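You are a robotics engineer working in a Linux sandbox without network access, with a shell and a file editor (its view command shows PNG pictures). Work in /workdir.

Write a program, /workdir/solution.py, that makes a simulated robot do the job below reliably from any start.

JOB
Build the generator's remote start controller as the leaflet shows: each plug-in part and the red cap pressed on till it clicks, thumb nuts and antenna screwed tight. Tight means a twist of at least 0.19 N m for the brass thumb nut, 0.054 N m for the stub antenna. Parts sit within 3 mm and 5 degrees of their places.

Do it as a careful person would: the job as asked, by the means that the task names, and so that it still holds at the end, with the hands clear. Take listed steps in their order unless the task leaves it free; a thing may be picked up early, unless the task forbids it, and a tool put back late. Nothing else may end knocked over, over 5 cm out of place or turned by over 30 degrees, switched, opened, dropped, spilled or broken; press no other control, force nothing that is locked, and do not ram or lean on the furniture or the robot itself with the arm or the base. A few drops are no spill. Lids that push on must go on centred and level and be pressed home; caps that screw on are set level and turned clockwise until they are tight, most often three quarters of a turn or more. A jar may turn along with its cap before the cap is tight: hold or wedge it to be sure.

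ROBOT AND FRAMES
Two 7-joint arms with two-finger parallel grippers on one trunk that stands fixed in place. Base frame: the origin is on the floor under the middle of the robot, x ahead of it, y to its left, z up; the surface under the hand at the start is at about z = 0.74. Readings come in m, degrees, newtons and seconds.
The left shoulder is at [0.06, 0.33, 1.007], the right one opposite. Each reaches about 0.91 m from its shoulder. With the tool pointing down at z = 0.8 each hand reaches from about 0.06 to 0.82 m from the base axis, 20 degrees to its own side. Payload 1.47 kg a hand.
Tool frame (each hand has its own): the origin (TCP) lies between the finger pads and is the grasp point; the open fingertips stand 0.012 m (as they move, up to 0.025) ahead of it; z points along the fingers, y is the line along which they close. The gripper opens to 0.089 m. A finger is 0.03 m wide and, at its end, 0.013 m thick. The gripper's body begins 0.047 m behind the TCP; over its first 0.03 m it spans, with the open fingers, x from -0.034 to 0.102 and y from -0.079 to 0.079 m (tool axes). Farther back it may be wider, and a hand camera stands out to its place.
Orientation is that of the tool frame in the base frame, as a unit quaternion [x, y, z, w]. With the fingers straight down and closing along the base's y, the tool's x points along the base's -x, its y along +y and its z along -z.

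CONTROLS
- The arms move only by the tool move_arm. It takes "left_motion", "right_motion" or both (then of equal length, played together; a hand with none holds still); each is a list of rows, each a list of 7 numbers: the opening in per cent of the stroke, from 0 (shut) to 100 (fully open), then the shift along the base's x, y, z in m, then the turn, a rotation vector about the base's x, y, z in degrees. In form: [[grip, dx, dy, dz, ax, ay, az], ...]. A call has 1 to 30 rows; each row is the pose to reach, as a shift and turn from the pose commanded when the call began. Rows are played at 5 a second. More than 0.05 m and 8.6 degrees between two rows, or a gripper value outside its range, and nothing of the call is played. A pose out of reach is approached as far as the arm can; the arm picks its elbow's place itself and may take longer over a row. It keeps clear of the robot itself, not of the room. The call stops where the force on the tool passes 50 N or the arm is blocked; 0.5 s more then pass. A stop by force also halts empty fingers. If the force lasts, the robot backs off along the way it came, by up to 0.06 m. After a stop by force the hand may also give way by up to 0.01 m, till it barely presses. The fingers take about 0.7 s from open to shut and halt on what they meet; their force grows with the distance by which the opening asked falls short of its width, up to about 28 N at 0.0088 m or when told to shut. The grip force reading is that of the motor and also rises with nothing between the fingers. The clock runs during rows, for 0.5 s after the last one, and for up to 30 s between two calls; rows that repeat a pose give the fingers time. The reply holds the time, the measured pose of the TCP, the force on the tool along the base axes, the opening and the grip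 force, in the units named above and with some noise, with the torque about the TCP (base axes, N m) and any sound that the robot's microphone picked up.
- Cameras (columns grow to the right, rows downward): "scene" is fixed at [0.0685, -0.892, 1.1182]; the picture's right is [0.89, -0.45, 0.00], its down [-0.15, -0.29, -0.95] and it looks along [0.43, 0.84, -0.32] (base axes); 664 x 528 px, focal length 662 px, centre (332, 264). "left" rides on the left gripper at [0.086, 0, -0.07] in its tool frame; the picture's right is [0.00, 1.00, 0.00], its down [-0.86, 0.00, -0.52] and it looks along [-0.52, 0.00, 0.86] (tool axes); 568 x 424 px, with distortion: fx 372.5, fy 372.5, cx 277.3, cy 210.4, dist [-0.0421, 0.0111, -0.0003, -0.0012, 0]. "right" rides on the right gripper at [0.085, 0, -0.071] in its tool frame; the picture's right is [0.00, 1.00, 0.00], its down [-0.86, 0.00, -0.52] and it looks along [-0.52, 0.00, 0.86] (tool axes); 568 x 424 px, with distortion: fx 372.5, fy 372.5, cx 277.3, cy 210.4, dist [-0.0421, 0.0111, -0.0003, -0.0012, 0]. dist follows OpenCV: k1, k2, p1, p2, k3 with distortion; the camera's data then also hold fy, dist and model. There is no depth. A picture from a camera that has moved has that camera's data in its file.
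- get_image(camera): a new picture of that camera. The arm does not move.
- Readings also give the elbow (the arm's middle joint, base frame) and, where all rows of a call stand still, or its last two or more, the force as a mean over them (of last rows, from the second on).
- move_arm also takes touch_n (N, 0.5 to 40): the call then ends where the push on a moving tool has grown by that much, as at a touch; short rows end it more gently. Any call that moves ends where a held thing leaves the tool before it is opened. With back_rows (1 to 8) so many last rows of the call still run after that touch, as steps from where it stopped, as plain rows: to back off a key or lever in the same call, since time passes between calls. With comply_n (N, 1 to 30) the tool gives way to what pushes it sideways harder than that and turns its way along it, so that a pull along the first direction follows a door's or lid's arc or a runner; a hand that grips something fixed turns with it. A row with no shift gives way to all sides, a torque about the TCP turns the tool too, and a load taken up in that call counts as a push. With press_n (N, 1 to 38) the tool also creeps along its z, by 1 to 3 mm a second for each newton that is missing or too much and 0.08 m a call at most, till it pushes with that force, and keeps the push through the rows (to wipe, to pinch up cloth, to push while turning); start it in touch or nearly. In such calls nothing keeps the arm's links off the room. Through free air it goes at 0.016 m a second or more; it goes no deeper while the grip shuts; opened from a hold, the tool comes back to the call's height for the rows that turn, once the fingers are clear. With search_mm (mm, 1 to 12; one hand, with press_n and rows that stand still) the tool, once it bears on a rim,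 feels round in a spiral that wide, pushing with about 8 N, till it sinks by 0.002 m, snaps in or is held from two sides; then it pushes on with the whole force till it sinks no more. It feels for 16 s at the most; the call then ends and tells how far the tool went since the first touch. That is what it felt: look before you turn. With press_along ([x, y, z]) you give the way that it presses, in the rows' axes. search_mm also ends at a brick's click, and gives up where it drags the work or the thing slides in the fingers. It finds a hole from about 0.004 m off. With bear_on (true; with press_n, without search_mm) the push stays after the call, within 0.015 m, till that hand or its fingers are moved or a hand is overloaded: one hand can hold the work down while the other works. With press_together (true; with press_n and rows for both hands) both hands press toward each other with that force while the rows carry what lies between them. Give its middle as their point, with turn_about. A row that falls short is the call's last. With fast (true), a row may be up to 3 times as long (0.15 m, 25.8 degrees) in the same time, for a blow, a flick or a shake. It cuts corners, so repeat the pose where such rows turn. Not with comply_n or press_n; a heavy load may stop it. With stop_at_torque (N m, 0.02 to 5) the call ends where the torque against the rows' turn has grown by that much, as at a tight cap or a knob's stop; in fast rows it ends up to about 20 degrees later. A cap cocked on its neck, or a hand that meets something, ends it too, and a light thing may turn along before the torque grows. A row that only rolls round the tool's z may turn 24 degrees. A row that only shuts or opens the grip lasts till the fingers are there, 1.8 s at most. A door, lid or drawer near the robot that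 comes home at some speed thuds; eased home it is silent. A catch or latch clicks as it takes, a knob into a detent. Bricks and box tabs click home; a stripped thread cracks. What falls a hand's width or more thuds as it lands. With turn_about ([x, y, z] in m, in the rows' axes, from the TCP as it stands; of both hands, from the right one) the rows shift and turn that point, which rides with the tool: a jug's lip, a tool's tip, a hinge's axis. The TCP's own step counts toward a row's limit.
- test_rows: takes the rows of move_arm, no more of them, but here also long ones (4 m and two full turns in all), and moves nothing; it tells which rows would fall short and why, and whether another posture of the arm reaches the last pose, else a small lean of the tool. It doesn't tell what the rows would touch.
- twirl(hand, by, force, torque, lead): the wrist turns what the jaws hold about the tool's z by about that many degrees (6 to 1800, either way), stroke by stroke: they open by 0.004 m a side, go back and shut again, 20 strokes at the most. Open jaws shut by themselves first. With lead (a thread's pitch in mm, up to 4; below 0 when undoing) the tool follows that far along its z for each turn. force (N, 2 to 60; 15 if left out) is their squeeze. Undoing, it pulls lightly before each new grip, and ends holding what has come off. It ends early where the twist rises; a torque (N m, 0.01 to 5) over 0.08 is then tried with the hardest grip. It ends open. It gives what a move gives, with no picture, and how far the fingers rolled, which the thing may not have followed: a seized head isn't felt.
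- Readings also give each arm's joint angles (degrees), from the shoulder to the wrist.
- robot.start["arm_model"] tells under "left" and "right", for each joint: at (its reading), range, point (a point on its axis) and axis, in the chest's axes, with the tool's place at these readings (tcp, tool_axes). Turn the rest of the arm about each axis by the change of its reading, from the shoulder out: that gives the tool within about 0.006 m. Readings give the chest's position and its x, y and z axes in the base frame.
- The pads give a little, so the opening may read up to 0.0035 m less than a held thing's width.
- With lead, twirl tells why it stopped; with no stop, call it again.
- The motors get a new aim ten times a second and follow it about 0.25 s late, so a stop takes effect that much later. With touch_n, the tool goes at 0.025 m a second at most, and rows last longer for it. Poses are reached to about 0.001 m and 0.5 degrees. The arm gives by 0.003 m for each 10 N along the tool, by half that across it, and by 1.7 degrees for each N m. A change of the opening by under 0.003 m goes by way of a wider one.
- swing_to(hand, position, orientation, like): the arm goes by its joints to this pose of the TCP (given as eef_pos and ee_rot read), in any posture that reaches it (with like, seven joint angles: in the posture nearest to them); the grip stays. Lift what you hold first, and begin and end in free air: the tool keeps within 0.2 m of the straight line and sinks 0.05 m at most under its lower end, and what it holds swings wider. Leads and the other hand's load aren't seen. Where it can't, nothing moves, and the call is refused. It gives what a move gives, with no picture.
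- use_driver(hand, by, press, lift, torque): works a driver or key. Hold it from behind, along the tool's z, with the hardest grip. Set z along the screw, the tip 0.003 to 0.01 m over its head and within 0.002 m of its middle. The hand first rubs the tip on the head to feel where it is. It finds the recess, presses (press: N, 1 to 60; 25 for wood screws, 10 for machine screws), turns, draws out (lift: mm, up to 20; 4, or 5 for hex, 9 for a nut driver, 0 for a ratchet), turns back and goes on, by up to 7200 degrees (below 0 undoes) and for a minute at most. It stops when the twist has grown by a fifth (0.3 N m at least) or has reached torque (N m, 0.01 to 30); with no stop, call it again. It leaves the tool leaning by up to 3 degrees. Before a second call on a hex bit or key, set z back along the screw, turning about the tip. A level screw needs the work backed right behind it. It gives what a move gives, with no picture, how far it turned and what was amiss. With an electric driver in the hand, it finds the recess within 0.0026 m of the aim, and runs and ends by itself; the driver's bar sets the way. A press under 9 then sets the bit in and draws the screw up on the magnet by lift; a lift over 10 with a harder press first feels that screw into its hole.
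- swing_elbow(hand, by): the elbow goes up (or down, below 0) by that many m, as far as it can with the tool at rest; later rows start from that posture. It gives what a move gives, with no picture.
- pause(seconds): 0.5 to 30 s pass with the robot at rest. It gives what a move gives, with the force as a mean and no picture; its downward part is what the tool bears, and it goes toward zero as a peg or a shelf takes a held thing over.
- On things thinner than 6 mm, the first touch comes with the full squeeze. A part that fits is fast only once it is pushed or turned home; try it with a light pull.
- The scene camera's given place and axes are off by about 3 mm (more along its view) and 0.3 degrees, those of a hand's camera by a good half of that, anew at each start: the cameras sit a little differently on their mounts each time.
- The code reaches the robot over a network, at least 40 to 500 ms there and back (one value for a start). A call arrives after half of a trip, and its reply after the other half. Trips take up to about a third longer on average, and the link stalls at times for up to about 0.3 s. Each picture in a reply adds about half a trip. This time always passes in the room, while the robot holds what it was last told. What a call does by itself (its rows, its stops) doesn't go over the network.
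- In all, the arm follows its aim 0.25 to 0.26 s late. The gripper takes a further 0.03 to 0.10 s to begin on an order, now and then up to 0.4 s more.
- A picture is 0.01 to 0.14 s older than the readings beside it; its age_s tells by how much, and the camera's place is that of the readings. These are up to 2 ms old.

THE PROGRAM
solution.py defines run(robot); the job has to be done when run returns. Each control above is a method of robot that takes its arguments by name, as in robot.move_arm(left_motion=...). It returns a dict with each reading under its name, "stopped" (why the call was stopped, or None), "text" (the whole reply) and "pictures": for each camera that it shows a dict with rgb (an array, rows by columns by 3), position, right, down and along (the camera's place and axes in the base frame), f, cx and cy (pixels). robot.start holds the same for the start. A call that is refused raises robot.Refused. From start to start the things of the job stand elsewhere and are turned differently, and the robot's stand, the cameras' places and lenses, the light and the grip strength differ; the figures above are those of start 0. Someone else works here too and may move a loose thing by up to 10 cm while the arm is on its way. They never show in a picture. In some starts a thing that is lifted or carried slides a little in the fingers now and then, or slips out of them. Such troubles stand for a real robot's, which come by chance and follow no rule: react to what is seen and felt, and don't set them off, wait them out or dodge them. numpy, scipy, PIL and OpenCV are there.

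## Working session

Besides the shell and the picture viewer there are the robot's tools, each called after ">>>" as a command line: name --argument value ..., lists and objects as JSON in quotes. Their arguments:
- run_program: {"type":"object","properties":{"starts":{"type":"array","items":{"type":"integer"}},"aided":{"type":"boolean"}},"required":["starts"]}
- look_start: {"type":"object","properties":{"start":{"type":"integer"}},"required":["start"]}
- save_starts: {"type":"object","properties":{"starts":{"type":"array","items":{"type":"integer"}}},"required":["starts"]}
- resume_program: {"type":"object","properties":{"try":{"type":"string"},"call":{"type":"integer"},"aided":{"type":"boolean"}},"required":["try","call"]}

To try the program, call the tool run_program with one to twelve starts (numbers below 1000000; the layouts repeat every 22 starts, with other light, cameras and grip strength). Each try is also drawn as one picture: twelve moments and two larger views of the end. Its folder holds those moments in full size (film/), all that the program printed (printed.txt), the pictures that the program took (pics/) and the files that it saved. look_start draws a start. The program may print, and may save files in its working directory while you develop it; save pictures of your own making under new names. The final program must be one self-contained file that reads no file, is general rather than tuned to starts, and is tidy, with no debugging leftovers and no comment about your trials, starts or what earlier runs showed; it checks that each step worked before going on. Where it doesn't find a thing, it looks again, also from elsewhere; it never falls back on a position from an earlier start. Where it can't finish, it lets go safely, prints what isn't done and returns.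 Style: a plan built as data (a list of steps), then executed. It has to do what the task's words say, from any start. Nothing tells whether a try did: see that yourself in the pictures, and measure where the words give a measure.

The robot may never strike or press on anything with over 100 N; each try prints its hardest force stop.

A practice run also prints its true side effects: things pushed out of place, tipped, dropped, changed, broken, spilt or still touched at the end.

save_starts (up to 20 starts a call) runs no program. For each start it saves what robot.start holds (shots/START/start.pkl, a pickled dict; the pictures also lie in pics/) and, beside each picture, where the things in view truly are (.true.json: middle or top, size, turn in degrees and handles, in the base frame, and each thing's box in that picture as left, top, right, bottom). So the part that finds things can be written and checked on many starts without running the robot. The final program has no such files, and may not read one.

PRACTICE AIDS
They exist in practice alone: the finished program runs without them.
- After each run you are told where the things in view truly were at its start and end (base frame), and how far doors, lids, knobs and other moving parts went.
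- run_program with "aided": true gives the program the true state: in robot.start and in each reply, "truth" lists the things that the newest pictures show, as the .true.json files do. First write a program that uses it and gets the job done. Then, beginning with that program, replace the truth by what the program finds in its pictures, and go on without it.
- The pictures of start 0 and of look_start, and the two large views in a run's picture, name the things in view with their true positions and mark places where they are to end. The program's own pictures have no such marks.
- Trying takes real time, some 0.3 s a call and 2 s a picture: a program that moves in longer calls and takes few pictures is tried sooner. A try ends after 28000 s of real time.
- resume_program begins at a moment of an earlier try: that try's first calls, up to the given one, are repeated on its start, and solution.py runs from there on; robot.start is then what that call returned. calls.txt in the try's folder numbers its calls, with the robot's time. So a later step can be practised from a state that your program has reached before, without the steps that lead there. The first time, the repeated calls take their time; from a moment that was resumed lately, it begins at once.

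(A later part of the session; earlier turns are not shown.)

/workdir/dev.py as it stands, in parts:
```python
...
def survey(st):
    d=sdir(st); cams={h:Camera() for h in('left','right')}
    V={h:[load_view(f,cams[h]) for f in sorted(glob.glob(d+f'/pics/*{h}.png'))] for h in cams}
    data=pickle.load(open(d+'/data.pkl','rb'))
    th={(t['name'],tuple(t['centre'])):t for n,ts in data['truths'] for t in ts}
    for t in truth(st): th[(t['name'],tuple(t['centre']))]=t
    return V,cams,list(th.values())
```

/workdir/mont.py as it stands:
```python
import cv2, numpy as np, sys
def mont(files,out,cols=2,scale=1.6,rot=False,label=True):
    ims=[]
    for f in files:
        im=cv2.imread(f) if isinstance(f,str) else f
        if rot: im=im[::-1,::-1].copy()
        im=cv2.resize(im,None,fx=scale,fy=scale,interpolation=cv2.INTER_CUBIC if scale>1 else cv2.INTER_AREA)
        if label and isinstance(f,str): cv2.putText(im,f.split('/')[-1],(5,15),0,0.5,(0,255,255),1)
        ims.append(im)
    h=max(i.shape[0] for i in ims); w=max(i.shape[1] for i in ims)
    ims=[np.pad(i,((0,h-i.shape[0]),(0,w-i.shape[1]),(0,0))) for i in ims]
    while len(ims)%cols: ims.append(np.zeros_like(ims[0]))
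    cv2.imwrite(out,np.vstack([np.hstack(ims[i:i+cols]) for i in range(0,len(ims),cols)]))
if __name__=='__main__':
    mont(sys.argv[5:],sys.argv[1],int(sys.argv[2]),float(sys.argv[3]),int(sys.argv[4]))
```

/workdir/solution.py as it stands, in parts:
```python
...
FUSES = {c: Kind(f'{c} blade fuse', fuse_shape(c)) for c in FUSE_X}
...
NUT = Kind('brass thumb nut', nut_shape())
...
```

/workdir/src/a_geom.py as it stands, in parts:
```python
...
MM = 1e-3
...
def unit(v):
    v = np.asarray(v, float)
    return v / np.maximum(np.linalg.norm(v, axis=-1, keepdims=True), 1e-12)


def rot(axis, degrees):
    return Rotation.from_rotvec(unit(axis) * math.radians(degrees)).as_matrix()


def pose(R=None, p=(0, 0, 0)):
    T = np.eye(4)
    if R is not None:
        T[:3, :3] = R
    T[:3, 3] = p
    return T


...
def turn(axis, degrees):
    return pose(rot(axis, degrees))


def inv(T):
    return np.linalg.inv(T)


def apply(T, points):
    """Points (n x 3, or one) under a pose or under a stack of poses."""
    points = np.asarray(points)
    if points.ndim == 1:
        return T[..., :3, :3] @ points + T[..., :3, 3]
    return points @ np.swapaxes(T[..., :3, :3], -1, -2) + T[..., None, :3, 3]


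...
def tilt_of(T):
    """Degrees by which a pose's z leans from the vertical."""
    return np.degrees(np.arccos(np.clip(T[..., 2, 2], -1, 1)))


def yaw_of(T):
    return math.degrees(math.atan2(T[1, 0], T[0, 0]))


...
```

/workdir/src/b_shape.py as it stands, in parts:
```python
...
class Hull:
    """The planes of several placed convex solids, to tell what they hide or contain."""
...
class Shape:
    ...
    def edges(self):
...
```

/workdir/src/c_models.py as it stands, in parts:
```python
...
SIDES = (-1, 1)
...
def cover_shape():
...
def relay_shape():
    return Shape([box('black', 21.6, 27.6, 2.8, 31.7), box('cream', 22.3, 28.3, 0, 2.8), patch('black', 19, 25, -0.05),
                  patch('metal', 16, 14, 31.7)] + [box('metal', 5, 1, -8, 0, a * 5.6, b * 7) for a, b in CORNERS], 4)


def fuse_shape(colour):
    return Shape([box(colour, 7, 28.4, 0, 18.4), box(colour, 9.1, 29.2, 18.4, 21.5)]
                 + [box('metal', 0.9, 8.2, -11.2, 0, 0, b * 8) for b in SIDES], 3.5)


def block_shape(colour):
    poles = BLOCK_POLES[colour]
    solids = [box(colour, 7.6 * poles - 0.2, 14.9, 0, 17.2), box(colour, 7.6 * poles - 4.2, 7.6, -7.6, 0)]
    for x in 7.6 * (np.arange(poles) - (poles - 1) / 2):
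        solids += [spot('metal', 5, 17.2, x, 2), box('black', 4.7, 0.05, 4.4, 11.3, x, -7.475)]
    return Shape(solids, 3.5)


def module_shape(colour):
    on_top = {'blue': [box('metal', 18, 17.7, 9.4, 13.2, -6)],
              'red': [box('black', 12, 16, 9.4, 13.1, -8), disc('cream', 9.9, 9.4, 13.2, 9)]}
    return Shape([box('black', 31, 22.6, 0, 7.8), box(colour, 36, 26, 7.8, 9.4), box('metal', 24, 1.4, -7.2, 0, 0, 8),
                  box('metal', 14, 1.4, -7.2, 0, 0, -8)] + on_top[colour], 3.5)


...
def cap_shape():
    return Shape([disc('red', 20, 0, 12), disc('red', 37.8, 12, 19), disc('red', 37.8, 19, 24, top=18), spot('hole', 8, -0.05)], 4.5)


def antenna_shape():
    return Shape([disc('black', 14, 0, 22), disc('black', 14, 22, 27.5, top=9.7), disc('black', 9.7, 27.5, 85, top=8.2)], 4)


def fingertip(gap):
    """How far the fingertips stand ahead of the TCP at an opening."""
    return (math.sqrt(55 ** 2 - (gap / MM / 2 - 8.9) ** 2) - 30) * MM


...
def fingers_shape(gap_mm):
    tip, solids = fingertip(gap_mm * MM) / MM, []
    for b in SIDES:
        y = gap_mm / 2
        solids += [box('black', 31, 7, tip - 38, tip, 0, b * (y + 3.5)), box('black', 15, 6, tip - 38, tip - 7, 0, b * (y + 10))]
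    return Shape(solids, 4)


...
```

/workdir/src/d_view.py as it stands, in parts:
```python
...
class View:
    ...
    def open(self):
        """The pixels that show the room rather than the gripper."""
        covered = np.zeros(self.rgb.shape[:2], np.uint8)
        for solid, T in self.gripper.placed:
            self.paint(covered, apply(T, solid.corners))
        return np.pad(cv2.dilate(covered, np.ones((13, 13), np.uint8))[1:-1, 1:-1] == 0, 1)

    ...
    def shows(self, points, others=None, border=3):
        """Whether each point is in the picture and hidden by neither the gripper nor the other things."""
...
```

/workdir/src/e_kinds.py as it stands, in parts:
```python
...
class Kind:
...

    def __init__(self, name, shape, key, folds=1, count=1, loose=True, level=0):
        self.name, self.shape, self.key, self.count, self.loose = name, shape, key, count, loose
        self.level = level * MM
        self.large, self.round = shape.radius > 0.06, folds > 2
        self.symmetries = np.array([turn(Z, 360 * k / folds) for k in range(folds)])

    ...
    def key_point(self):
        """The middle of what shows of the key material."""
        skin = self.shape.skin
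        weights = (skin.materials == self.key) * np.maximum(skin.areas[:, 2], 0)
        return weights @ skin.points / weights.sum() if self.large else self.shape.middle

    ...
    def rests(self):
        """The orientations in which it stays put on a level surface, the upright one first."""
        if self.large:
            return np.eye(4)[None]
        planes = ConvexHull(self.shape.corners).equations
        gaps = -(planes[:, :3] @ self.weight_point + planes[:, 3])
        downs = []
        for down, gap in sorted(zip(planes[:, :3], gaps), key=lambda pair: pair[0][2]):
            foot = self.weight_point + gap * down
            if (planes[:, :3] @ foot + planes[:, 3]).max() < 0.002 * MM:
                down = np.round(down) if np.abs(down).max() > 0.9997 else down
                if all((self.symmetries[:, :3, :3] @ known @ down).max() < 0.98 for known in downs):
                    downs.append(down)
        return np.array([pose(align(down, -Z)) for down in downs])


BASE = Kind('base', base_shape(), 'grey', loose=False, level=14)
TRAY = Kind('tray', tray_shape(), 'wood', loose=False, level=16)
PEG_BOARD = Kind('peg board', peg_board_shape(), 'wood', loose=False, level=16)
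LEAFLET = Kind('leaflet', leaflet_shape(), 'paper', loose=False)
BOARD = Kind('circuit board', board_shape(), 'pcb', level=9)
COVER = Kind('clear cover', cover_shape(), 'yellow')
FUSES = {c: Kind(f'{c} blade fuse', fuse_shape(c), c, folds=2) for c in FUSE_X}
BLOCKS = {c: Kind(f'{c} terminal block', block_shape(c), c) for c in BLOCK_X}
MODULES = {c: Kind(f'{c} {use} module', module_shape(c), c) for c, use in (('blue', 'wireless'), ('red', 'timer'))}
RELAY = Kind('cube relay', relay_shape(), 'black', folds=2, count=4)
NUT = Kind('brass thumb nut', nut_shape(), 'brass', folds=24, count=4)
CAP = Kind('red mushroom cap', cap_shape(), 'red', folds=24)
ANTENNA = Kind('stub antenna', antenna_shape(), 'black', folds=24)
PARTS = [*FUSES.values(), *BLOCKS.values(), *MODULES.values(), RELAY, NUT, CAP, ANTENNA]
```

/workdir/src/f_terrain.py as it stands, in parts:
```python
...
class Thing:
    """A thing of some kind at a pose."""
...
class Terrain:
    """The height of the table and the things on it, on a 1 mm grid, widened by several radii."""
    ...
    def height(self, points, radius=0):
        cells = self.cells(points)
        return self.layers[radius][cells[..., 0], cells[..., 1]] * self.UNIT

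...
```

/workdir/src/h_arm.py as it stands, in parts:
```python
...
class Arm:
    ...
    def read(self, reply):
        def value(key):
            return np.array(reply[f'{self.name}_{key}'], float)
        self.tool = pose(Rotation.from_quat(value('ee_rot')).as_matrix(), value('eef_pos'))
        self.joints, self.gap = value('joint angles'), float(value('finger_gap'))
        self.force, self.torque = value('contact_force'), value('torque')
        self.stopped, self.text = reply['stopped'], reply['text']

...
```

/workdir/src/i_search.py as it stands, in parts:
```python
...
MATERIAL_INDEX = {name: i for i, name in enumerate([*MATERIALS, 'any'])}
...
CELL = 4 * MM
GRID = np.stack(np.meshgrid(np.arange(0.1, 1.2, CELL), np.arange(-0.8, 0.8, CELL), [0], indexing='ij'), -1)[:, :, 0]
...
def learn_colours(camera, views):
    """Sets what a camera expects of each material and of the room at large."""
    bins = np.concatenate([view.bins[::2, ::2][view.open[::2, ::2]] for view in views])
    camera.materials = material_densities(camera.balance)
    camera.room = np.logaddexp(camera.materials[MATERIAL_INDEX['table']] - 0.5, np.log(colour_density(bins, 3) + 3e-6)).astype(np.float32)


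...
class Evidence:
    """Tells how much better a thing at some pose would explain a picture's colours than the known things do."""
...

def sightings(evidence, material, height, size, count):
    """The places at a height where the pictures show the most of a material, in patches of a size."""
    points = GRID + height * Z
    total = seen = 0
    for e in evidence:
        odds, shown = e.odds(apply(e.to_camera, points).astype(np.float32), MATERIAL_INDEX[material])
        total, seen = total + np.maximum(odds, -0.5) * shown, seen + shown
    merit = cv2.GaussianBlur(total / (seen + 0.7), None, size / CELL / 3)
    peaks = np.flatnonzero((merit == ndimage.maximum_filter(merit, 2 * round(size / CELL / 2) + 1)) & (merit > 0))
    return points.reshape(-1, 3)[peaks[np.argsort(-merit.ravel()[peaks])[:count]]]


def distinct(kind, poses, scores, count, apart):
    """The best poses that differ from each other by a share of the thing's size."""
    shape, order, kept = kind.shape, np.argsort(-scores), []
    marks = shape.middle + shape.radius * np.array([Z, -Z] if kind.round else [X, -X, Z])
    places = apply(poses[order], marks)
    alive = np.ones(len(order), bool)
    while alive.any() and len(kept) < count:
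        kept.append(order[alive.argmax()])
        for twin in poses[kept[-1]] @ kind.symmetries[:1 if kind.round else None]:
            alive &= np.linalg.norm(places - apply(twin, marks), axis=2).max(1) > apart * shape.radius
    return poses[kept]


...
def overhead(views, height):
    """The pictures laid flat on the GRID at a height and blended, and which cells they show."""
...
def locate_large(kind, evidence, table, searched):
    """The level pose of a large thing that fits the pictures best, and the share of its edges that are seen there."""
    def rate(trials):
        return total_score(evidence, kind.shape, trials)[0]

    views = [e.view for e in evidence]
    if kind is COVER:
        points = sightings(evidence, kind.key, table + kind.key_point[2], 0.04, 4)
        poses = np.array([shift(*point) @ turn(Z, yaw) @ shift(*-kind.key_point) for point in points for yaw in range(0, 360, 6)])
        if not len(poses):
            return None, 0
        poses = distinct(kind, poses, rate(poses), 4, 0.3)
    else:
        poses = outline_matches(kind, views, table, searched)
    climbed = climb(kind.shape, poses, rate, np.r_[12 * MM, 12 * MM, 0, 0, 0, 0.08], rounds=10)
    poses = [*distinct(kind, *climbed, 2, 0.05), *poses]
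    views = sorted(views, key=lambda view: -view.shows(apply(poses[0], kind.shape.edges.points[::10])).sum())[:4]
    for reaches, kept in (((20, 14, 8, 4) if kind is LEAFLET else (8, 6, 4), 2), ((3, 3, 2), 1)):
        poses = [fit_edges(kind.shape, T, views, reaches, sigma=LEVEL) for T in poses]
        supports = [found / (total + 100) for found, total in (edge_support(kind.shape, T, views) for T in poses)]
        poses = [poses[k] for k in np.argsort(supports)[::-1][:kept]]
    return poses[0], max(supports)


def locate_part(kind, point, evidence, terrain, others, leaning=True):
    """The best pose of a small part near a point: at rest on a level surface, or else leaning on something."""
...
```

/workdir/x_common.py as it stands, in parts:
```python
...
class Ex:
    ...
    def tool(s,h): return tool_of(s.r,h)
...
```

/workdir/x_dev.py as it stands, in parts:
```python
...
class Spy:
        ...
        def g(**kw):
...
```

```bash
cd /workdir && python3 - <<'E'
s=open('src/i_search.py').read()
a=s.index('def sightings'); b=s.index('def distinct')
s=s[:a]+'''def sightings(evidence, material, heights, size, count):
    """The places, at some heights over the GRID, where the pictures show the most of a material in patches of a size."""
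    points = GRID + np.asarray(heights)[..., None] * Z
    total = seen = 0
    for e in evidence:
        odds, shown = e.odds(apply(e.to_camera, points).astype(np.float32), MATERIAL_INDEX[material])
        total, seen = total + np.maximum(odds, -0.5) * shown, seen + shown
    merit = cv2.GaussianBlur(total / (seen + 0.7), None, size / CELL / 3)
    peaks = np.flatnonzero((merit == ndimage.maximum_filter(merit, 2 * round(size / CELL / 2) + 1)) & (merit > 0.15))
    return points.reshape(-1, 3)[peaks[np.argsort(-merit.ravel()[peaks])[:count]]]


'''+s[b:]
open('src/i_search.py','w').write(s)
s=open('src/e_kinds.py').read()
s=s.replace("< 0.002 * MM","< 0.7 * MM")
open('src/e_kinds.py','w').write(s)
E
cat >> dev.py <<'E'
BYNAME={k.name:k for k in [BASE,TRAY,PEG_BOARD,LEAFLET,BOARD,COVER,*PARTS]}
def scene(st):
    C=pickle.load(open('/workdir/cal.pkl','rb'))
    V,cams,th=survey(st)
    for h in cams: cams[h].fix,cams[h].balance=C[st][h][1:]; learn_colours(cams[h],V[h])
    things=[Thing(BYNAME[n],T) for n,T in C[st]['things']]
    return V,cams,th,things
E
cat > t3.py <<'E'
exec(open('dev.py').read())
for k in PARTS: print(k.name,[(round(float(tilt_of(r))),(-r[2,:3]).round(2).tolist()) for r in k.rests])
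from multiprocessing import Pool
def one(st):
    V,cams,th,things=scene(st)
    t0=time.time()
    ev=[Evidence(v,things) for h in V for v in V[h]]
    ter=Terrain(0.7408,[t for t in things if t.kind not in (COVER,LEAFLET)])
    H=ndimage.median_filter(ter.height(GRID),5)+0.01
    o=[]
    for key in dict.fromkeys(k.key for k in PARTS):
        S=sightings(ev,key,H,0.025,14)
        r=[]
        for t in th:
            if BYNAME[t['name']].key==key and not BYNAME[t['name']].large:
                d=np.linalg.norm(S[:,:2]-t['centre'][:2],axis=1); r.append((int(d.argmin()),round(d.min()*1e3)))
        o.append(f'{key} {len(S)} '+' '.join(f'{a}:{b}' for a,b in sorted(r)))
    print(st,' | '.join(o),round(time.time()-t0),flush=True)
with Pool(2) as p: out=p.map(one,range(22),1)
E
time python3 t3.py
```

```text
yellow blade fuse [(0, [-0.0, -0.0, -1.0]), (87, [1.0, -0.0, -0.06]), (90, [-0.0, -1.0, -0.0]), (180, [0.0, -0.0, 1.0])]
green blade fuse [(0, [-0.0, -0.0, -1.0]), (87, [1.0, -0.0, -0.06]), (90, [-0.0, -1.0, -0.0]), (180, [0.0, -0.0, 1.0])]
red blade fuse [(0, [-0.0, -0.0, -1.0]), (87, [1.0, -0.0, -0.06]), (90, [-0.0, -1.0, -0.0]), (180, [0.0, -0.0, 1.0])]
blue blade fuse [(0, [-0.0, -0.0, -1.0]), (87, [1.0, -0.0, -0.06]), (90, [-0.0, -1.0, -0.0]), (180, [0.0, -0.0, 1.0])]
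green terminal block [(0, [-0.0, -0.0, -1.0]), (75, [0.97, -0.0, -0.25]), (75, [-0.97, -0.0, -0.25]), (90, [0.0, -1.0, -0.0]), (90, [1.0, -0.0, -0.0]), (90, [-1.0, -0.0, -0.0]), (90, [0.0, 1.0, -0.0]), (180, [0.0, -0.0, 1.0])]
orange terminal block [(0, [-0.0, -0.0, -1.0]), (90, [0.0, -1.0, -0.0]), (90, [1.0, -0.0, -0.0]), (90, [-1.0, -0.0, -0.0]), (90, [0.0, 1.0, -0.0]), (180, [0.0, -0.0, 1.0])]
blue wireless module [(0, [-0.0, -0.0, -1.0]), (39, [-0.6, -0.19, -0.78]), (39, [0.6, -0.19, -0.78]), (64, [-0.9, -0.0, -0.44]), (64, [0.9, -0.0, -0.44]), (70, [0.0, 0.94, -0.34]), (70, [0.0, -0.94, -0.34]), (90, [0.0, -1.0, -0.0]), (90, [0.0, 1.0, -0.0]), (166, [0.25, -0.0, 0.97]), (180, [0.0, -0.0, 1.0])]
red timer module [(0, [-0.0, -0.0, -1.0]), (39, [-0.6, -0.19, -0.78]), (39, [0.6, -0.19, -0.78]), (64, [-0.9, -0.0, -0.44]), (64, [0.9, -0.0, -0.44]), (70, [0.0, 0.94, -0.34]), (70, [0.0, -0.94, -0.34]), (90, [0.0, 1.0, -0.0]), (90, [0.0, -1.0, -0.0]), (178, [-0.0, 0.03, 1.0])]
cube relay [(0, [-0.0, -0.0, -1.0]), (90, [0.0, -1.0, -0.0]), (90, [-1.0, -0.0, -0.0]), (180, [0.0, -0.0, 1.0])]
brass thumb nut [(0, [-0.0, -0.0, -1.0]), (36, [-0.36, -0.47, -0.8]), (90, [0.99, -0.13, 0.0]), (180, [0.0, -0.0, 1.0])]
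red mushroom cap [(0, [-0.0, -0.0, -1.0]), (54, [-0.49, 0.64, -0.59]), (90, [0.61, 0.79, -0.0]), (180, [0.0, -0.0, 1.0])]
stub antenna [(0, [-0.0, -0.0, -1.0]), (90, [0.99, -0.13, -0.0]), (180, [0.0, -0.0, 1.0])]
0 yellow 5 0:6 | green 2 0:1 1:9 | red 3 0:8 1:7 2:4 | blue 2 0:8 1:8 | orange 1 0:2 | black 14 3:4 8:13 8:365 11:5 11:156 | brass 5  2
1 yellow 5 0:9 | green 2 0:4 1:1 | red 3 0:8 1:2 2:10 | blue 2 0:8 1:4 | orange 1 0:5 | black 14 3:7 9:7 11:184 12:2 13:1 | brass 5  4
2 yellow 5 0:3 | green 2 0:2 1:4 | red 3 0:7 1:12 2:9 | blue 2 0:6 1:3 | orange 1 0:3 | black 14 3:9 7:11 8:4 12:6 13:4 | brass 5  2
3 yellow 5 0:4 | green 2 0:6 1:2 | red 2 0:6 1:4 1:276 | blue 2 0:11 1:9 | orange 1 0:1 | black 14 6:161 7:10 8:1 10:2 12:112 | brass 5 0:1 1:2 2:3 3
4 yellow 5 0:10 | green 2 0:10 1:2 | red 3 0:1 1:7 2:3 | blue 2 0:8 1:4 | orange 1 0:2 | black 14 3:8 5:7 9:138 11:2 13:130 | brass 5 2:2 4
5 yellow 5 0:9 | green 2 0:6 1:3 | red 4 0:8 1:9 2:2 | blue 2 0:4 1:5 | orange 1 0:2 | black 14 8:11 10:7 11:5 12:367 13:3 | brass 6  4
6 yellow 5 0:5 | green 2 0:8 1:6 | red 3 0:4 1:5 2:5 | blue 1 0:8 0:201 | orange 1 0:1 | black 14 7:2 8:9 9:4 10:4 13:377 | brass 5  4
7 yellow 5 0:6 | green 2 0:1 1:4 | red 4 0:5 1:3 2:6 | blue 2 0:7 1:6 | orange 1 0:3 | black 14 3:10 5:1 6:1 7:3 9:3 | brass 5 0:2 1:3 2:2 4
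8 yellow 4 0:9 | green 2 0:6 1:3 | red 3 0:4 1:8 2:5 | blue 2 0:6 1:4 | orange 1 0:3 | black 14 5:3 5:56 7:4 7:83 13:3 | brass 5  4
9 yellow 5 0:6 | green 2 0:3 1:7 | red 5 0:6 1:9 2:6 | blue 2 0:11 1:11 | orange 1 0:4 | black 14 3:12 6:1 7:154 8:7 9:1 | brass 5  4
10 yellow 5 0:7 | green 2 0:12 1:2 | red 3 0:3 1:6 2:7 | blue 1 0:3 0:102 | orange 1 0:1 | black 14 3:7 4:12 7:7 9:151 12:4 | brass 5  4
11 yellow 5 0:5 | green 2 0:3 1:4 | red 3 0:5 1:11 2:4 | blue 2 0:8 1:4 | orange 1 0:3 | black 14 3:4 4:3 9:4 12:4 13:3 | brass 5  4
12 yellow 6 0:10 | green 2 0:5 1:8 | red 3 0:5 1:11 2:5 | blue 2 0:4 1:5 | orange 1 0:1 | black 14 1:176 5:298 9:409 13:10 13:190 | brass 5 3:3 4
13 yellow 5 0:5 | green 2 0:8 1:1 | red 4 0:2 1:5 2:2 | blue 2 0:7 1:8 | orange 1 0:1 | black 14 3:4 7:4 8:167 10:4 13:3 | brass 5  4
14 yellow 5 0:3 | green 2 0:3 1:8 | red 4 0:1 1:2 2:4 | blue 2 0:8 1:6 | orange 1 0:4 | black 14 5:11 6:8 8:9 8:84 13:4 | brass 5  4
15 yellow 9 0:7 | green 4 0:7 1:4 | red 7 0:7 1:8 2:5 | blue 3 0:8 1:4 | orange 2 0:1 | black 14 4:11 7:3 9:4 9:110 13:6 | brass 5 0:1 1:1 4
16 yellow 5 0:1 | green 2 0:4 1:4 | red 2 0:7 1:8 1:76 | blue 2 0:11 1:4 | orange 1 0:1 | black 14 3:5 7:3 8:2 10:111 11:2 | brass 5 0:5 1:4 3
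17 yellow 6 1:10 | green 3 0:6 1:4 | red 6 0:10 1:3 3:1 | blue 3 0:6 1:11 | orange 2 0:2 | black 14 1:1 4:360 9:167 11:72 11:142 | brass 6  3
18 yellow 5 0:10 | green 2 0:7 1:3 | red 3 0:2 1:13 2:4 | blue 2 0:12 1:5 | orange 1 0:2 | black 14 6:2 7:7 8:5 9:6 12:2 | brass 7 0:1 1:3 2:2 3:1 4
19 yellow 5 0:10 | green 2 0:4 1:6 | red 3 0:4 1:6 2:8 | blue 2 0:5 1:10 | orange 1 0:3 | black 14 2:3 8:1 10:5 11:2 13:341 | brass 5 1:2 3:1 4
20 yellow 5 0:4 | green 2 0:4 1:2 | red 3 0:8 1:2 2:1 | blue 2 0:6 1:7 | orange 1 0:2 | black 14 5:5 6:5 7:4 9:4 12:1 | brass 5  3
21 yellow 5 0:6 | green 2 0:3 1:3 | red 5 0:2 1:10 2:3 | blue 2 0:7 1:11 | orange 1 0:1 | black 14 5:511 10:156 11:167 13:10 13:342 | brass 6 1:6 2:1 3:4 3
real	1m18.476s
user	2m19.179s
sys	0m8.480s
```

```bash
cd /workdir && cat > t3.py <<'E'
exec(open('dev.py').read())
ims=[]
for st,key in ((6,'blue'),(10,'blue'),(3,'red'),(16,'red'),(12,'black'),(21,'black')):
    V,cams,th,things=scene(st)
    ev=[Evidence(v,things) for h in V for v in V[h]]
    ter=Terrain(0.7408,[t for t in things if t.kind not in (COVER,LEAFLET)])
    H=ndimage.median_filter(ter.height(GRID),5)+0.01
    points = GRID + H[..., None] * Z
    total = seen = 0
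    for e in ev:
        odds, shown = e.odds(apply(e.to_camera, points).astype(np.float32), MATERIAL_INDEX[key])
        total, seen = total + np.maximum(odds, -0.5) * shown, seen + shown
    m=total/(seen+0.7)
    im=cv2.cvtColor(np.clip(60+m*100,0,255).astype('uint8'),cv2.COLOR_GRAY2BGR)
    for t in th:
        if BYNAME[t['name']].key==key:
            c=(np.array(t['centre'][:2])-GRID[0,0,:2])/CELL; cv2.circle(im,(int(c[1]),int(c[0])),9,(0,0,255))
    mo=np.clip(overhead([e.view for e in ev],0.75)[0][...,::-1],0,255).astype('uint8')
    ims.append(np.hstack([im[::-1,::-1],mo[::-1,::-1]])[60:-20])
cv2.imwrite('v/a.png',np.vstack([np.hstack(ims[k:k+2]) for k in (0,2,4)]))
E
time python3 t3.py
```

```text
real	0m35.514s
user	0m33.685s
sys	0m1.240s
```

View /workdir/v/a.png

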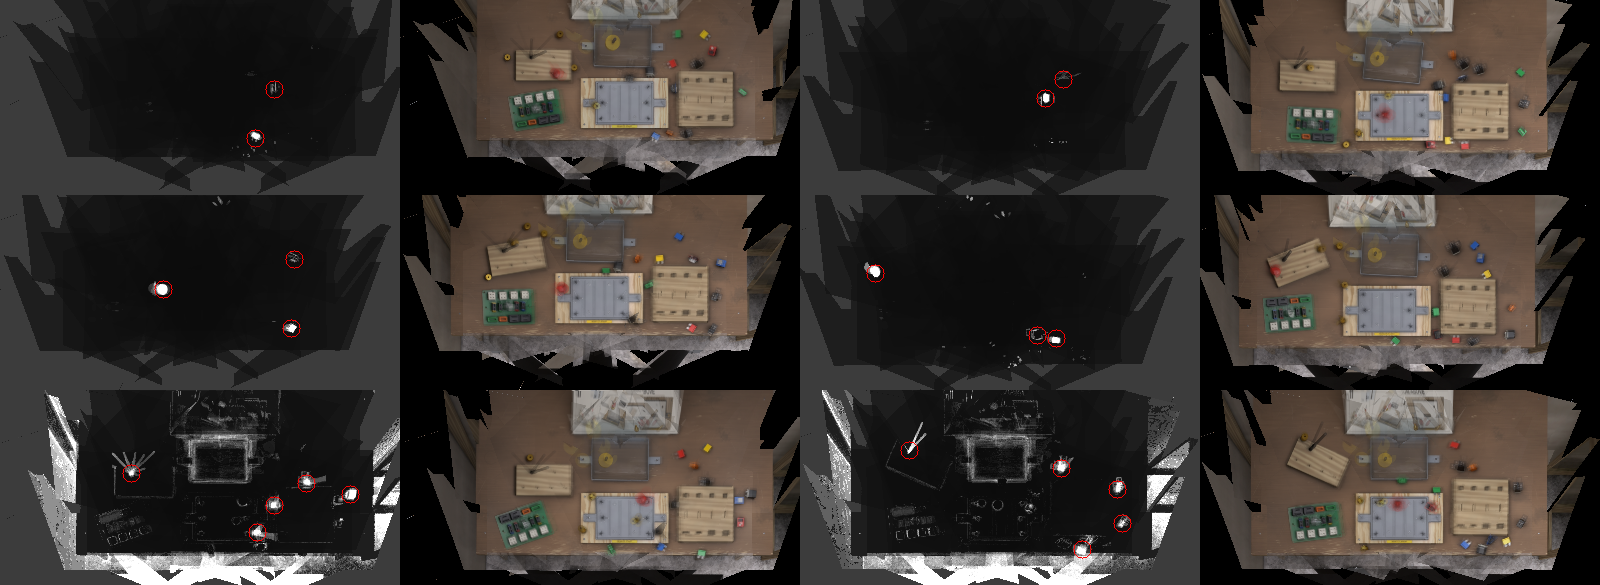

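```bash
cd /workdir && python3 - <<'E'
s=open('src/i_search.py').read()
a=s.index('def sightings'); b=s.index('def distinct')
s=s[:a]+'''def sightings(evidence, material, heights, searched, size, count):
    """The places, at some heights over the GRID's `searched` cells, that show the most of a material in patches of a size."""
    points = GRID + np.asarray(heights)[..., None] * Z
    total, seen, merit = 0, 0, np.zeros(searched.shape, np.float32)
    for e in evidence:
        odds, shown = e.odds(apply(e.to_camera, points[searched]).astype(np.float32), MATERIAL_INDEX[material])
        total, seen = total + np.maximum(odds, 0) * shown, seen + shown
    merit[searched] = total / (seen + 0.7)
    merit = cv2.GaussianBlur(merit, None, size / CELL / 3)
    peaks = np.flatnonzero((merit == ndimage.maximum_filter(merit, 2 * round(size / CELL / 2) + 1)) & (merit > 0.12))
    return points.reshape(-1, 3)[peaks[np.argsort(-merit.ravel()[peaks])[:count]]]


'''+s[b:]
s=s.replace("table + kind.key_point[2], 0.04, 4)","table + kind.key_point[2], searched, 0.04, 4)")
s+='''

def evidence_for(point, evidence, others, count=4):
    """The pictures that show a point best: from close by and from different sides."""
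    left, chosen = [e for e in evidence if e.view.shows(point[None], others, 20)[0]], []
    while left and len(chosen) < count:
        def cost(e):
            alike = sum(max(0, unit(e.view.eye - point) @ unit(c.view.eye - point) - 0.8) for c in chosen)
            return np.linalg.norm(e.view.eye - point) + alike
        chosen.append(left.pop(np.argmin([cost(e) for e in left])))
    return chosen


def hull_near(point, things, reach=0.07):
    """The opaque solids of the things around a point."""
    def near(solid, T):
        corners = apply(T, solid.corners)
        return np.all(corners.min(0) < point + reach) and np.all(corners.max(0) > point - (reach, reach, 0.02))
    return Hull([(solid, thing.T) for thing in things for solid in thing.shape.opaque if near(solid, thing.T)])


def find_parts(wanted, views, table, known, searched):
    """Looks in the GRID's `searched` cells for small parts of the wanted kinds; returns those it finds."""
    evidence = [Evidence(view, known) for view in views]
    terrain = Terrain(table, [thing for thing in known if thing.fitted or thing.kind.large and thing.kind is not LEAFLET])
    heights = ndimage.minimum_filter(terrain.height(GRID), 3) + 10 * MM
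    guesses = []
    for key in dict.fromkeys(kind.key for kind in wanted):
        kinds = [kind for kind in wanted if kind.key == key]
        for point in sightings(evidence, key, heights, searched, 0.025, len(kinds) + 3):
            others = hull_near(point, known)
            near = evidence_for(point, evidence, others)
            guesses += [(kind, locate_part(kind, point, near, terrain, others)) for kind in dict.fromkeys(kinds) if near]
    found, missing = [], list(wanted)
    for kind, fit in sorted(guesses, key=lambda guess: -guess[1].merit):
        thing = Thing(kind, fit.T)
        thing.fit = fit
        if kind in missing and all(np.linalg.norm(thing.centre - other.centre) > 0.016 for other in found):
            found.append(thing)
            missing.remove(kind)
    return found, guesses
'''
open('src/i_search.py','w').write(s)
E
cat > t3.py <<'E'
exec(open('dev.py').read())
from multiprocessing import Pool
WANT=[k for k in PARTS for _ in range(k.count)]
def short(n): return ''.join(w[0] for w in n.split())
def one(st):
    V,cams,th,things=scene(st)
    t0=time.time()
    L=apply(inv(things[0].T),GRID); on=(abs(L[...,0])<0.6)&(L[...,1]>-0.135)&(L[...,1]<0.45)
    on&=Terrain(0.74,[t for t in things if t.kind in (LEAFLET,COVER,BOARD)]).height(GRID)<0.7412
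    found,guesses=find_parts(WANT,[v for h in V for v in V[h]],0.7408,things,on)
    o=[]
    for f in found:
        c=[t for t in th if t['name']==f.name]; e=dt=dy=0
        if c:
            t=min(c,key=lambda t:np.linalg.norm(f.centre-t['centre'])); e=np.linalg.norm(f.centre-t['centre'])*1e3
            if not(f.kind is NUT and e>25):
                dt=tilt_of(f.T)-t['tilt']; per=360/len(f.kind.symmetries); dy=0 if f.kind.round or t['tilt']>60 and f.kind not in FUSES.values() else (yaw_of(f.T@turn(Z,0))-t['yaw']+per/2)%per-per/2
                if t['tilt']>60: dy=0
            else: e=0
        if e>2.5 or abs(dt)>6 or abs(dy)>5 or f.fit.odds<0.5 or f.fit.support<0.3: o.append(f'{short(f.name)} e{e:.0f} tilt{tilt_of(f.T):.0f}/{t["tilt"] if c else -1} dy{dy:.0f} o{f.fit.odds:.1f} s{f.fit.support:.2f}')
    print(st,len(found),len(guesses),' | '.join(o),round(time.time()-t0),flush=True)
    return [(f.name,f.T) for f in found]
sts=[int(a) for a in sys.argv[1:]] or range(22)
with Pool(2) as p: out=p.map(one,sts,1)
P=pickle.load(open('parts.pkl','rb')) if os.path.exists('parts.pkl') else {}
P.update(zip(sts,out)); pickle.dump(P,open('parts.pkl','wb'))
E
time python3 t3.py 0 1 3 16 17 21
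```

```text
1 18 49 bbf e10 tilt87/87 dy0 o2.8 s0.34 | otb e3 tilt90/0 dy-83 o2.7 s0.36 | gbf e11 tilt90/46 dy20 o2.0 s0.23 53
0 18 62 otb e1 tilt90/0 dy-80 o3.6 s0.35 71
3 18 55 rtm e1 tilt70/79 dy0 o2.1 s0.55 | gbf e2 tilt115/122 dy0 o2.6 s0.40 78
16 18 51 btn e3 tilt0/0 dy0 o3.4 s0.59 73
17 18 55 cr e2 tilt0/0 dy-5 o2.9 s0.49 | gtb e3 tilt180/0 dy175 o3.1 s0.38 56
21 18 47 cr e1 tilt0/0 dy-7 o1.8 s0.51 | otb e0 tilt0/0 dy6 o3.3 s0.56 | sa e813 tilt90/0 dy0 o2.2 s0.23 | btn e21 tilt36/0 dy0 o2.9 s0.39 59
real	3m34.441s
user	6m24.411s
sys	0m4.518s
```

```bash
cd /workdir && python3 - <<'E'
s=open('src/i_search.py').read()
s=s.replace("locate_part(kind, point, near, terrain, others))","locate_part(kind, point, near, terrain, others, False))").replace("len(kinds) + 3","len(kinds) + 2")
open('src/i_search.py','w').write(s)
s=open('t3.py').read()
s=s.replace("    return [(f.name,f.T) for f in found]","""    G=[]
    for k,f in guesses:
        c=apply(f.T,k.shape.middle); ts=[t for t in th if t['name']==k.name]
        e=min([np.linalg.norm(c-t['centre']) for t in ts],default=1)
        G.append((k.name,c,e,f.merit,f.odds,f.area,f.support))
    pickle.dump(G,open(f'/tmp/g{st}.pkl','wb'))
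    return [(f.name,f.T) for f in found]""")
open('t3.py','w').write(s)
E
time python3 t3.py
```

```text
1 18 46 cr e2 tilt0/0 dy6 o2.2 s0.48 | bbf e10 tilt87/87 dy0 o2.8 s0.34 | otb e3 tilt90/0 dy-83 o2.7 s0.36 | gbf e11 tilt90/46 dy20 o2.0 s0.23 35
0 18 53 otb e1 tilt90/0 dy-80 o3.6 s0.35 37
2 18 57 gtb e1 tilt90/62 dy0 o2.7 s0.35 35
3 18 51 rtm e1 tilt70/79 dy0 o2.1 s0.55 | gbf e13 tilt87/122 dy0 o2.1 s0.24 34
4 18 46 cr e1 tilt0/0 dy-6 o2.9 s0.61 | bwm e2 tilt39/49 dy-5 o2.2 s0.39 | rbf e5 tilt87/90 dy0 o1.5 s0.40 | btn e3 tilt36/0 dy0 o2.2 s0.26 28
5 18 48 bbf e6 tilt87/87 dy0 o2.2 s0.42 | otb e2 tilt90/0 dy64 o3.2 s0.31 | gtb e4 tilt90/0 dy66 o2.6 s0.35 29
6 18 41 cr e1 tilt0/0 dy7 o2.4 s0.49 | bwm e2 tilt90/79 dy0 o1.1 s0.46 | cr e225 tilt90/90 dy0 o0.5 s0.15 31
7 18 47 rmc e4 tilt54/16 dy0 o3.5 s0.22 | btn e4 tilt36/138 dy0 o2.5 s0.40 34
8 18 48 cr e1 tilt0/0 dy11 o2.2 s0.34 | sa e3 tilt0/0 dy0 o3.5 s0.60 | gtb e4 tilt75/0 dy-180 o2.1 s0.24 | btn e0 tilt90/-1 dy0 o1.9 s0.25 34
9 18 57 rbf e3 tilt87/87 dy0 o2.9 s0.37 36
10 18 50 rmc e3 tilt0/10 dy0 o4.1 s0.37 | cr e1 tilt0/0 dy-10 o3.0 s0.43 | cr e1 tilt0/0 dy-6 o2.2 s0.46 | cr e1 tilt0/0 dy-6 o1.8 s0.49 | bbf e13 tilt87/122 dy0 o2.1 s0.35 30
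11 18 52 cr e1 tilt0/0 dy-6 o2.6 s0.45 | rtm e1 tilt39/45 dy-6 o1.9 s0.54 | cr e6 tilt180/0 dy-2 o1.0 s0.35 | gtb e3 tilt180/0 dy-177 o2.5 s0.43 | gbf e8 tilt87/58 dy4 o0.8 s0.29 32
13 17 40 cr e2 tilt0/0 dy-7 o3.0 s0.45 | otb e2 tilt90/0 dy-155 o3.4 s0.38 | cr e1 tilt0/0 dy-5 o2.0 s0.51 | ybf e4 tilt87/107 dy0 o0.8 s0.35 26
12 18 52 cr e2 tilt0/0 dy6 o2.1 s0.40 | otb e2 tilt90/0 dy52 o3.3 s0.37 | bbf e5 tilt87/81 dy0 o2.5 s0.36 | cr e1 tilt0/0 dy7 o1.8 s0.41 33
14 18 43 otb e1 tilt0/0 dy-5 o2.8 s0.57 | gtb e3 tilt180/0 dy5 o1.8 s0.37 23
15 18 46  26
16 18 46 btn e3 tilt0/0 dy0 o3.4 s0.59 30
17 18 50 cr e2 tilt0/0 dy-5 o2.9 s0.49 | gtb e3 tilt180/0 dy175 o3.1 s0.38 | ybf e6 tilt87/87 dy0 o0.8 s0.30 32
18 17 42 cr e4 tilt180/52 dy-65 o2.0 s0.26 | gtb e1 tilt0/0 dy179 o2.3 s0.55 | btn e2 tilt36/0 dy0 o2.6 s0.36 26
19 18 46 bwm e1 tilt0/0 dy6 o2.6 s0.47 | cr e5 tilt90/71 dy0 o2.1 s0.28 | bbf e2 tilt87/87 dy0 o3.0 s0.23 | otb e1 tilt90/0 dy144 o2.7 s0.42 | btn e1 tilt36/46 dy0 o2.6 s0.40 26
20 18 43 cr e1 tilt0/0 dy-6 o2.4 s0.51 29
21 18 42 cr e1 tilt0/0 dy-7 o1.8 s0.51 | otb e0 tilt0/0 dy6 o3.3 s0.56 | sa e813 tilt90/0 dy0 o2.2 s0.23 | gbf e4 tilt87/110 dy0 o2.1 s0.34 | btn e21 tilt36/0 dy0 o2.9 s0.39 | bwm e5 tilt64/57 dy-66 o1.1 s0.31 28
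real	6m19.837s
user	12m4.063s
sys	0m6.854s
```

```bash
cd /workdir && cat > src/j_grips.py <<'E'

# ---------------------------------------------------------------- ways to hold things

PAD_HALF, PAD_LENGTH, PALM = 15 * MM, 36 * MM, 40 * MM


@functools.cache
def grips_of(kind):
    """The ways to hold a kind of thing: the tool's poses in its frame, the widths held, and how firm each is."""
    corners = np.vstack([kind.shape.solids[k].corners for k in kind.handle])
    low, high = corners.min(0), corners.max(0)
    shares = np.array(list(itertools.product(np.linspace(-0.5, 0.5, 7), repeat=3)))
    poses, widths, firmness = [], [], []
    for axis in [Y] if kind.round or kind is COVER else [X, Y]:
        face = (low + high) / 2 + shares * (high - low) * (Z if kind.round else 1 - axis)
        width = (high - low) @ axis
        tip = fingertip(width)
        for side, lean in itertools.product(SIDES, [0] if kind.large else range(-180, 180, 5 if kind in FUSES.values() else 15)):
            R = rot(axis, lean) @ np.array([np.cross(side * axis, -Z), side * axis, -Z]).T
            points, whole = face @ R, kind.shape.corners @ R
            for aside, bite in itertools.product([0] if kind.large else range(-18, 19, 3), (4, 5.5, 7, 9, 12, 15, 19, 24, 44)):
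                tcp = np.array([points[:, 0].mean() + aside * MM, points[:, 1].mean(), points[:, 2].min() + bite * MM - tip])
                local = points - tcp
                inside = np.minimum(PAD_HALF - np.abs(local[:, 0]), np.minimum(tip - local[:, 2], local[:, 2] - tip + PAD_LENGTH))
                if inside.max() > 1.9 * MM and whole[:, 2].min() > tcp[2] - PALM and local[:, 2].max() > tip - 16 * MM:
                    poses.append(pose(R, R @ tcp))
                    widths.append(round(width / MM))
                    firmness.append(min(inside.max() / (8 * MM), 1) + min(np.mean(inside > 0), 0.7) - abs(aside) / 60)
    return SimpleNamespace(poses=np.array(poses), widths=np.array(widths), firmness=np.array(firmness))


@functools.cache
def finger_sweep(width_mm, slack_mm):
    """Points on the fingers as they close from `slack_mm` beside a thing onto it."""
    return np.vstack([np.vstack([s.corners, s.edges.points[::3]]) for s in (fingers_shape(width_mm), fingers_shape(width_mm + 2 * slack_mm))])


def finger_room(terrain, tools, widths, slack_mm):
    """The clearance of the fingers at each pose of the tool."""
    room = np.full(len(tools), -1.0)
    downward = tools[:, 2, 2] < -0.4
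    for width in np.unique(widths[downward]):
        chosen = downward & (widths == width)
        room[chosen] = terrain.room(apply(tools[chosen], finger_sweep(width, slack_mm)), steep=3)
    return room
E
python3 - <<'E'
s=open('/workdir/src/e_kinds.py').read()
s=s.replace("def __init__(self, name, shape, key, folds=1, count=1, loose=True, level=0):\n        self.name, self.shape, self.key, self.count, self.loose = name, shape, key, count, loose\n","def __init__(self, name, shape, key, handle=(), folds=1, count=1, level=0):\n        self.name, self.shape, self.key, self.handle, self.count, self.loose = name, shape, key, handle, count, bool(handle)\n")
s=s.replace(", loose=False","").replace("'pcb', level","'pcb', [1], level").replace("cover_shape(), 'yellow'","cover_shape(), 'yellow', [1]").replace("fuse_shape(c), c,","fuse_shape(c), c, [0, 1],").replace("block_shape(c), c","block_shape(c), c, [0]").replace("module_shape(c), c","module_shape(c), c, [1]").replace("relay_shape(), 'black',","relay_shape(), 'black', [0],").replace("'brass', folds","'brass', [1], folds").replace("cap_shape(), 'red',","cap_shape(), 'red', [1],").replace("antenna_shape(), 'black',","antenna_shape(), 'black', [2],")
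open('/workdir/src/e_kinds.py','w').write(s)
E
cat > t4.py <<'E'
exec(open('dev.py').read())
for k in [BOARD,COVER,*PARTS]:
    t=time.time(); g=grips_of(k); print(k.name,len(g.poses),np.unique(g.widths),g.firmness.max(),round(time.time()-t,2))
print(len(finger_sweep(22,4)))
E
python3 t4.py; cat runs/010_start*/calls.txt | head -5; ls runs | tail -3
```

```text
circuit board 36 [24 26] 1.7 0.01
clear cover 16 [16] 1.4285714285714286 0.0
yellow blade fuse 29556 [ 9 29] 1.7 4.07
green blade fuse 29556 [ 9 29] 1.7 3.98
red blade fuse 29556 [ 9 29] 1.7 4.38
blue blade fuse 29556 [ 9 29] 1.7 3.92
green terminal block 9908 [15 30] 1.7 1.33
orange terminal block 9744 [15 23] 1.7 1.44
blue wireless module 8116 [26 36] 1.7 1.3
red timer module 8116 [26 36] 1.7 1.01
cube relay 10504 [22 28] 1.7 1.11
brass thumb nut 3488 [24] 1.7 0.59
red mushroom cap 3260 [38] 1.7 0.6
stub antenna 3314 [10] 1.7 0.63
414
1 6.2 s swing_to
2 8.6 s swing_to
3 9.4 s move_arm
4 9.5 s get_image
5 15.2 s swing_to
010_start19
010_start20
010_start21
```

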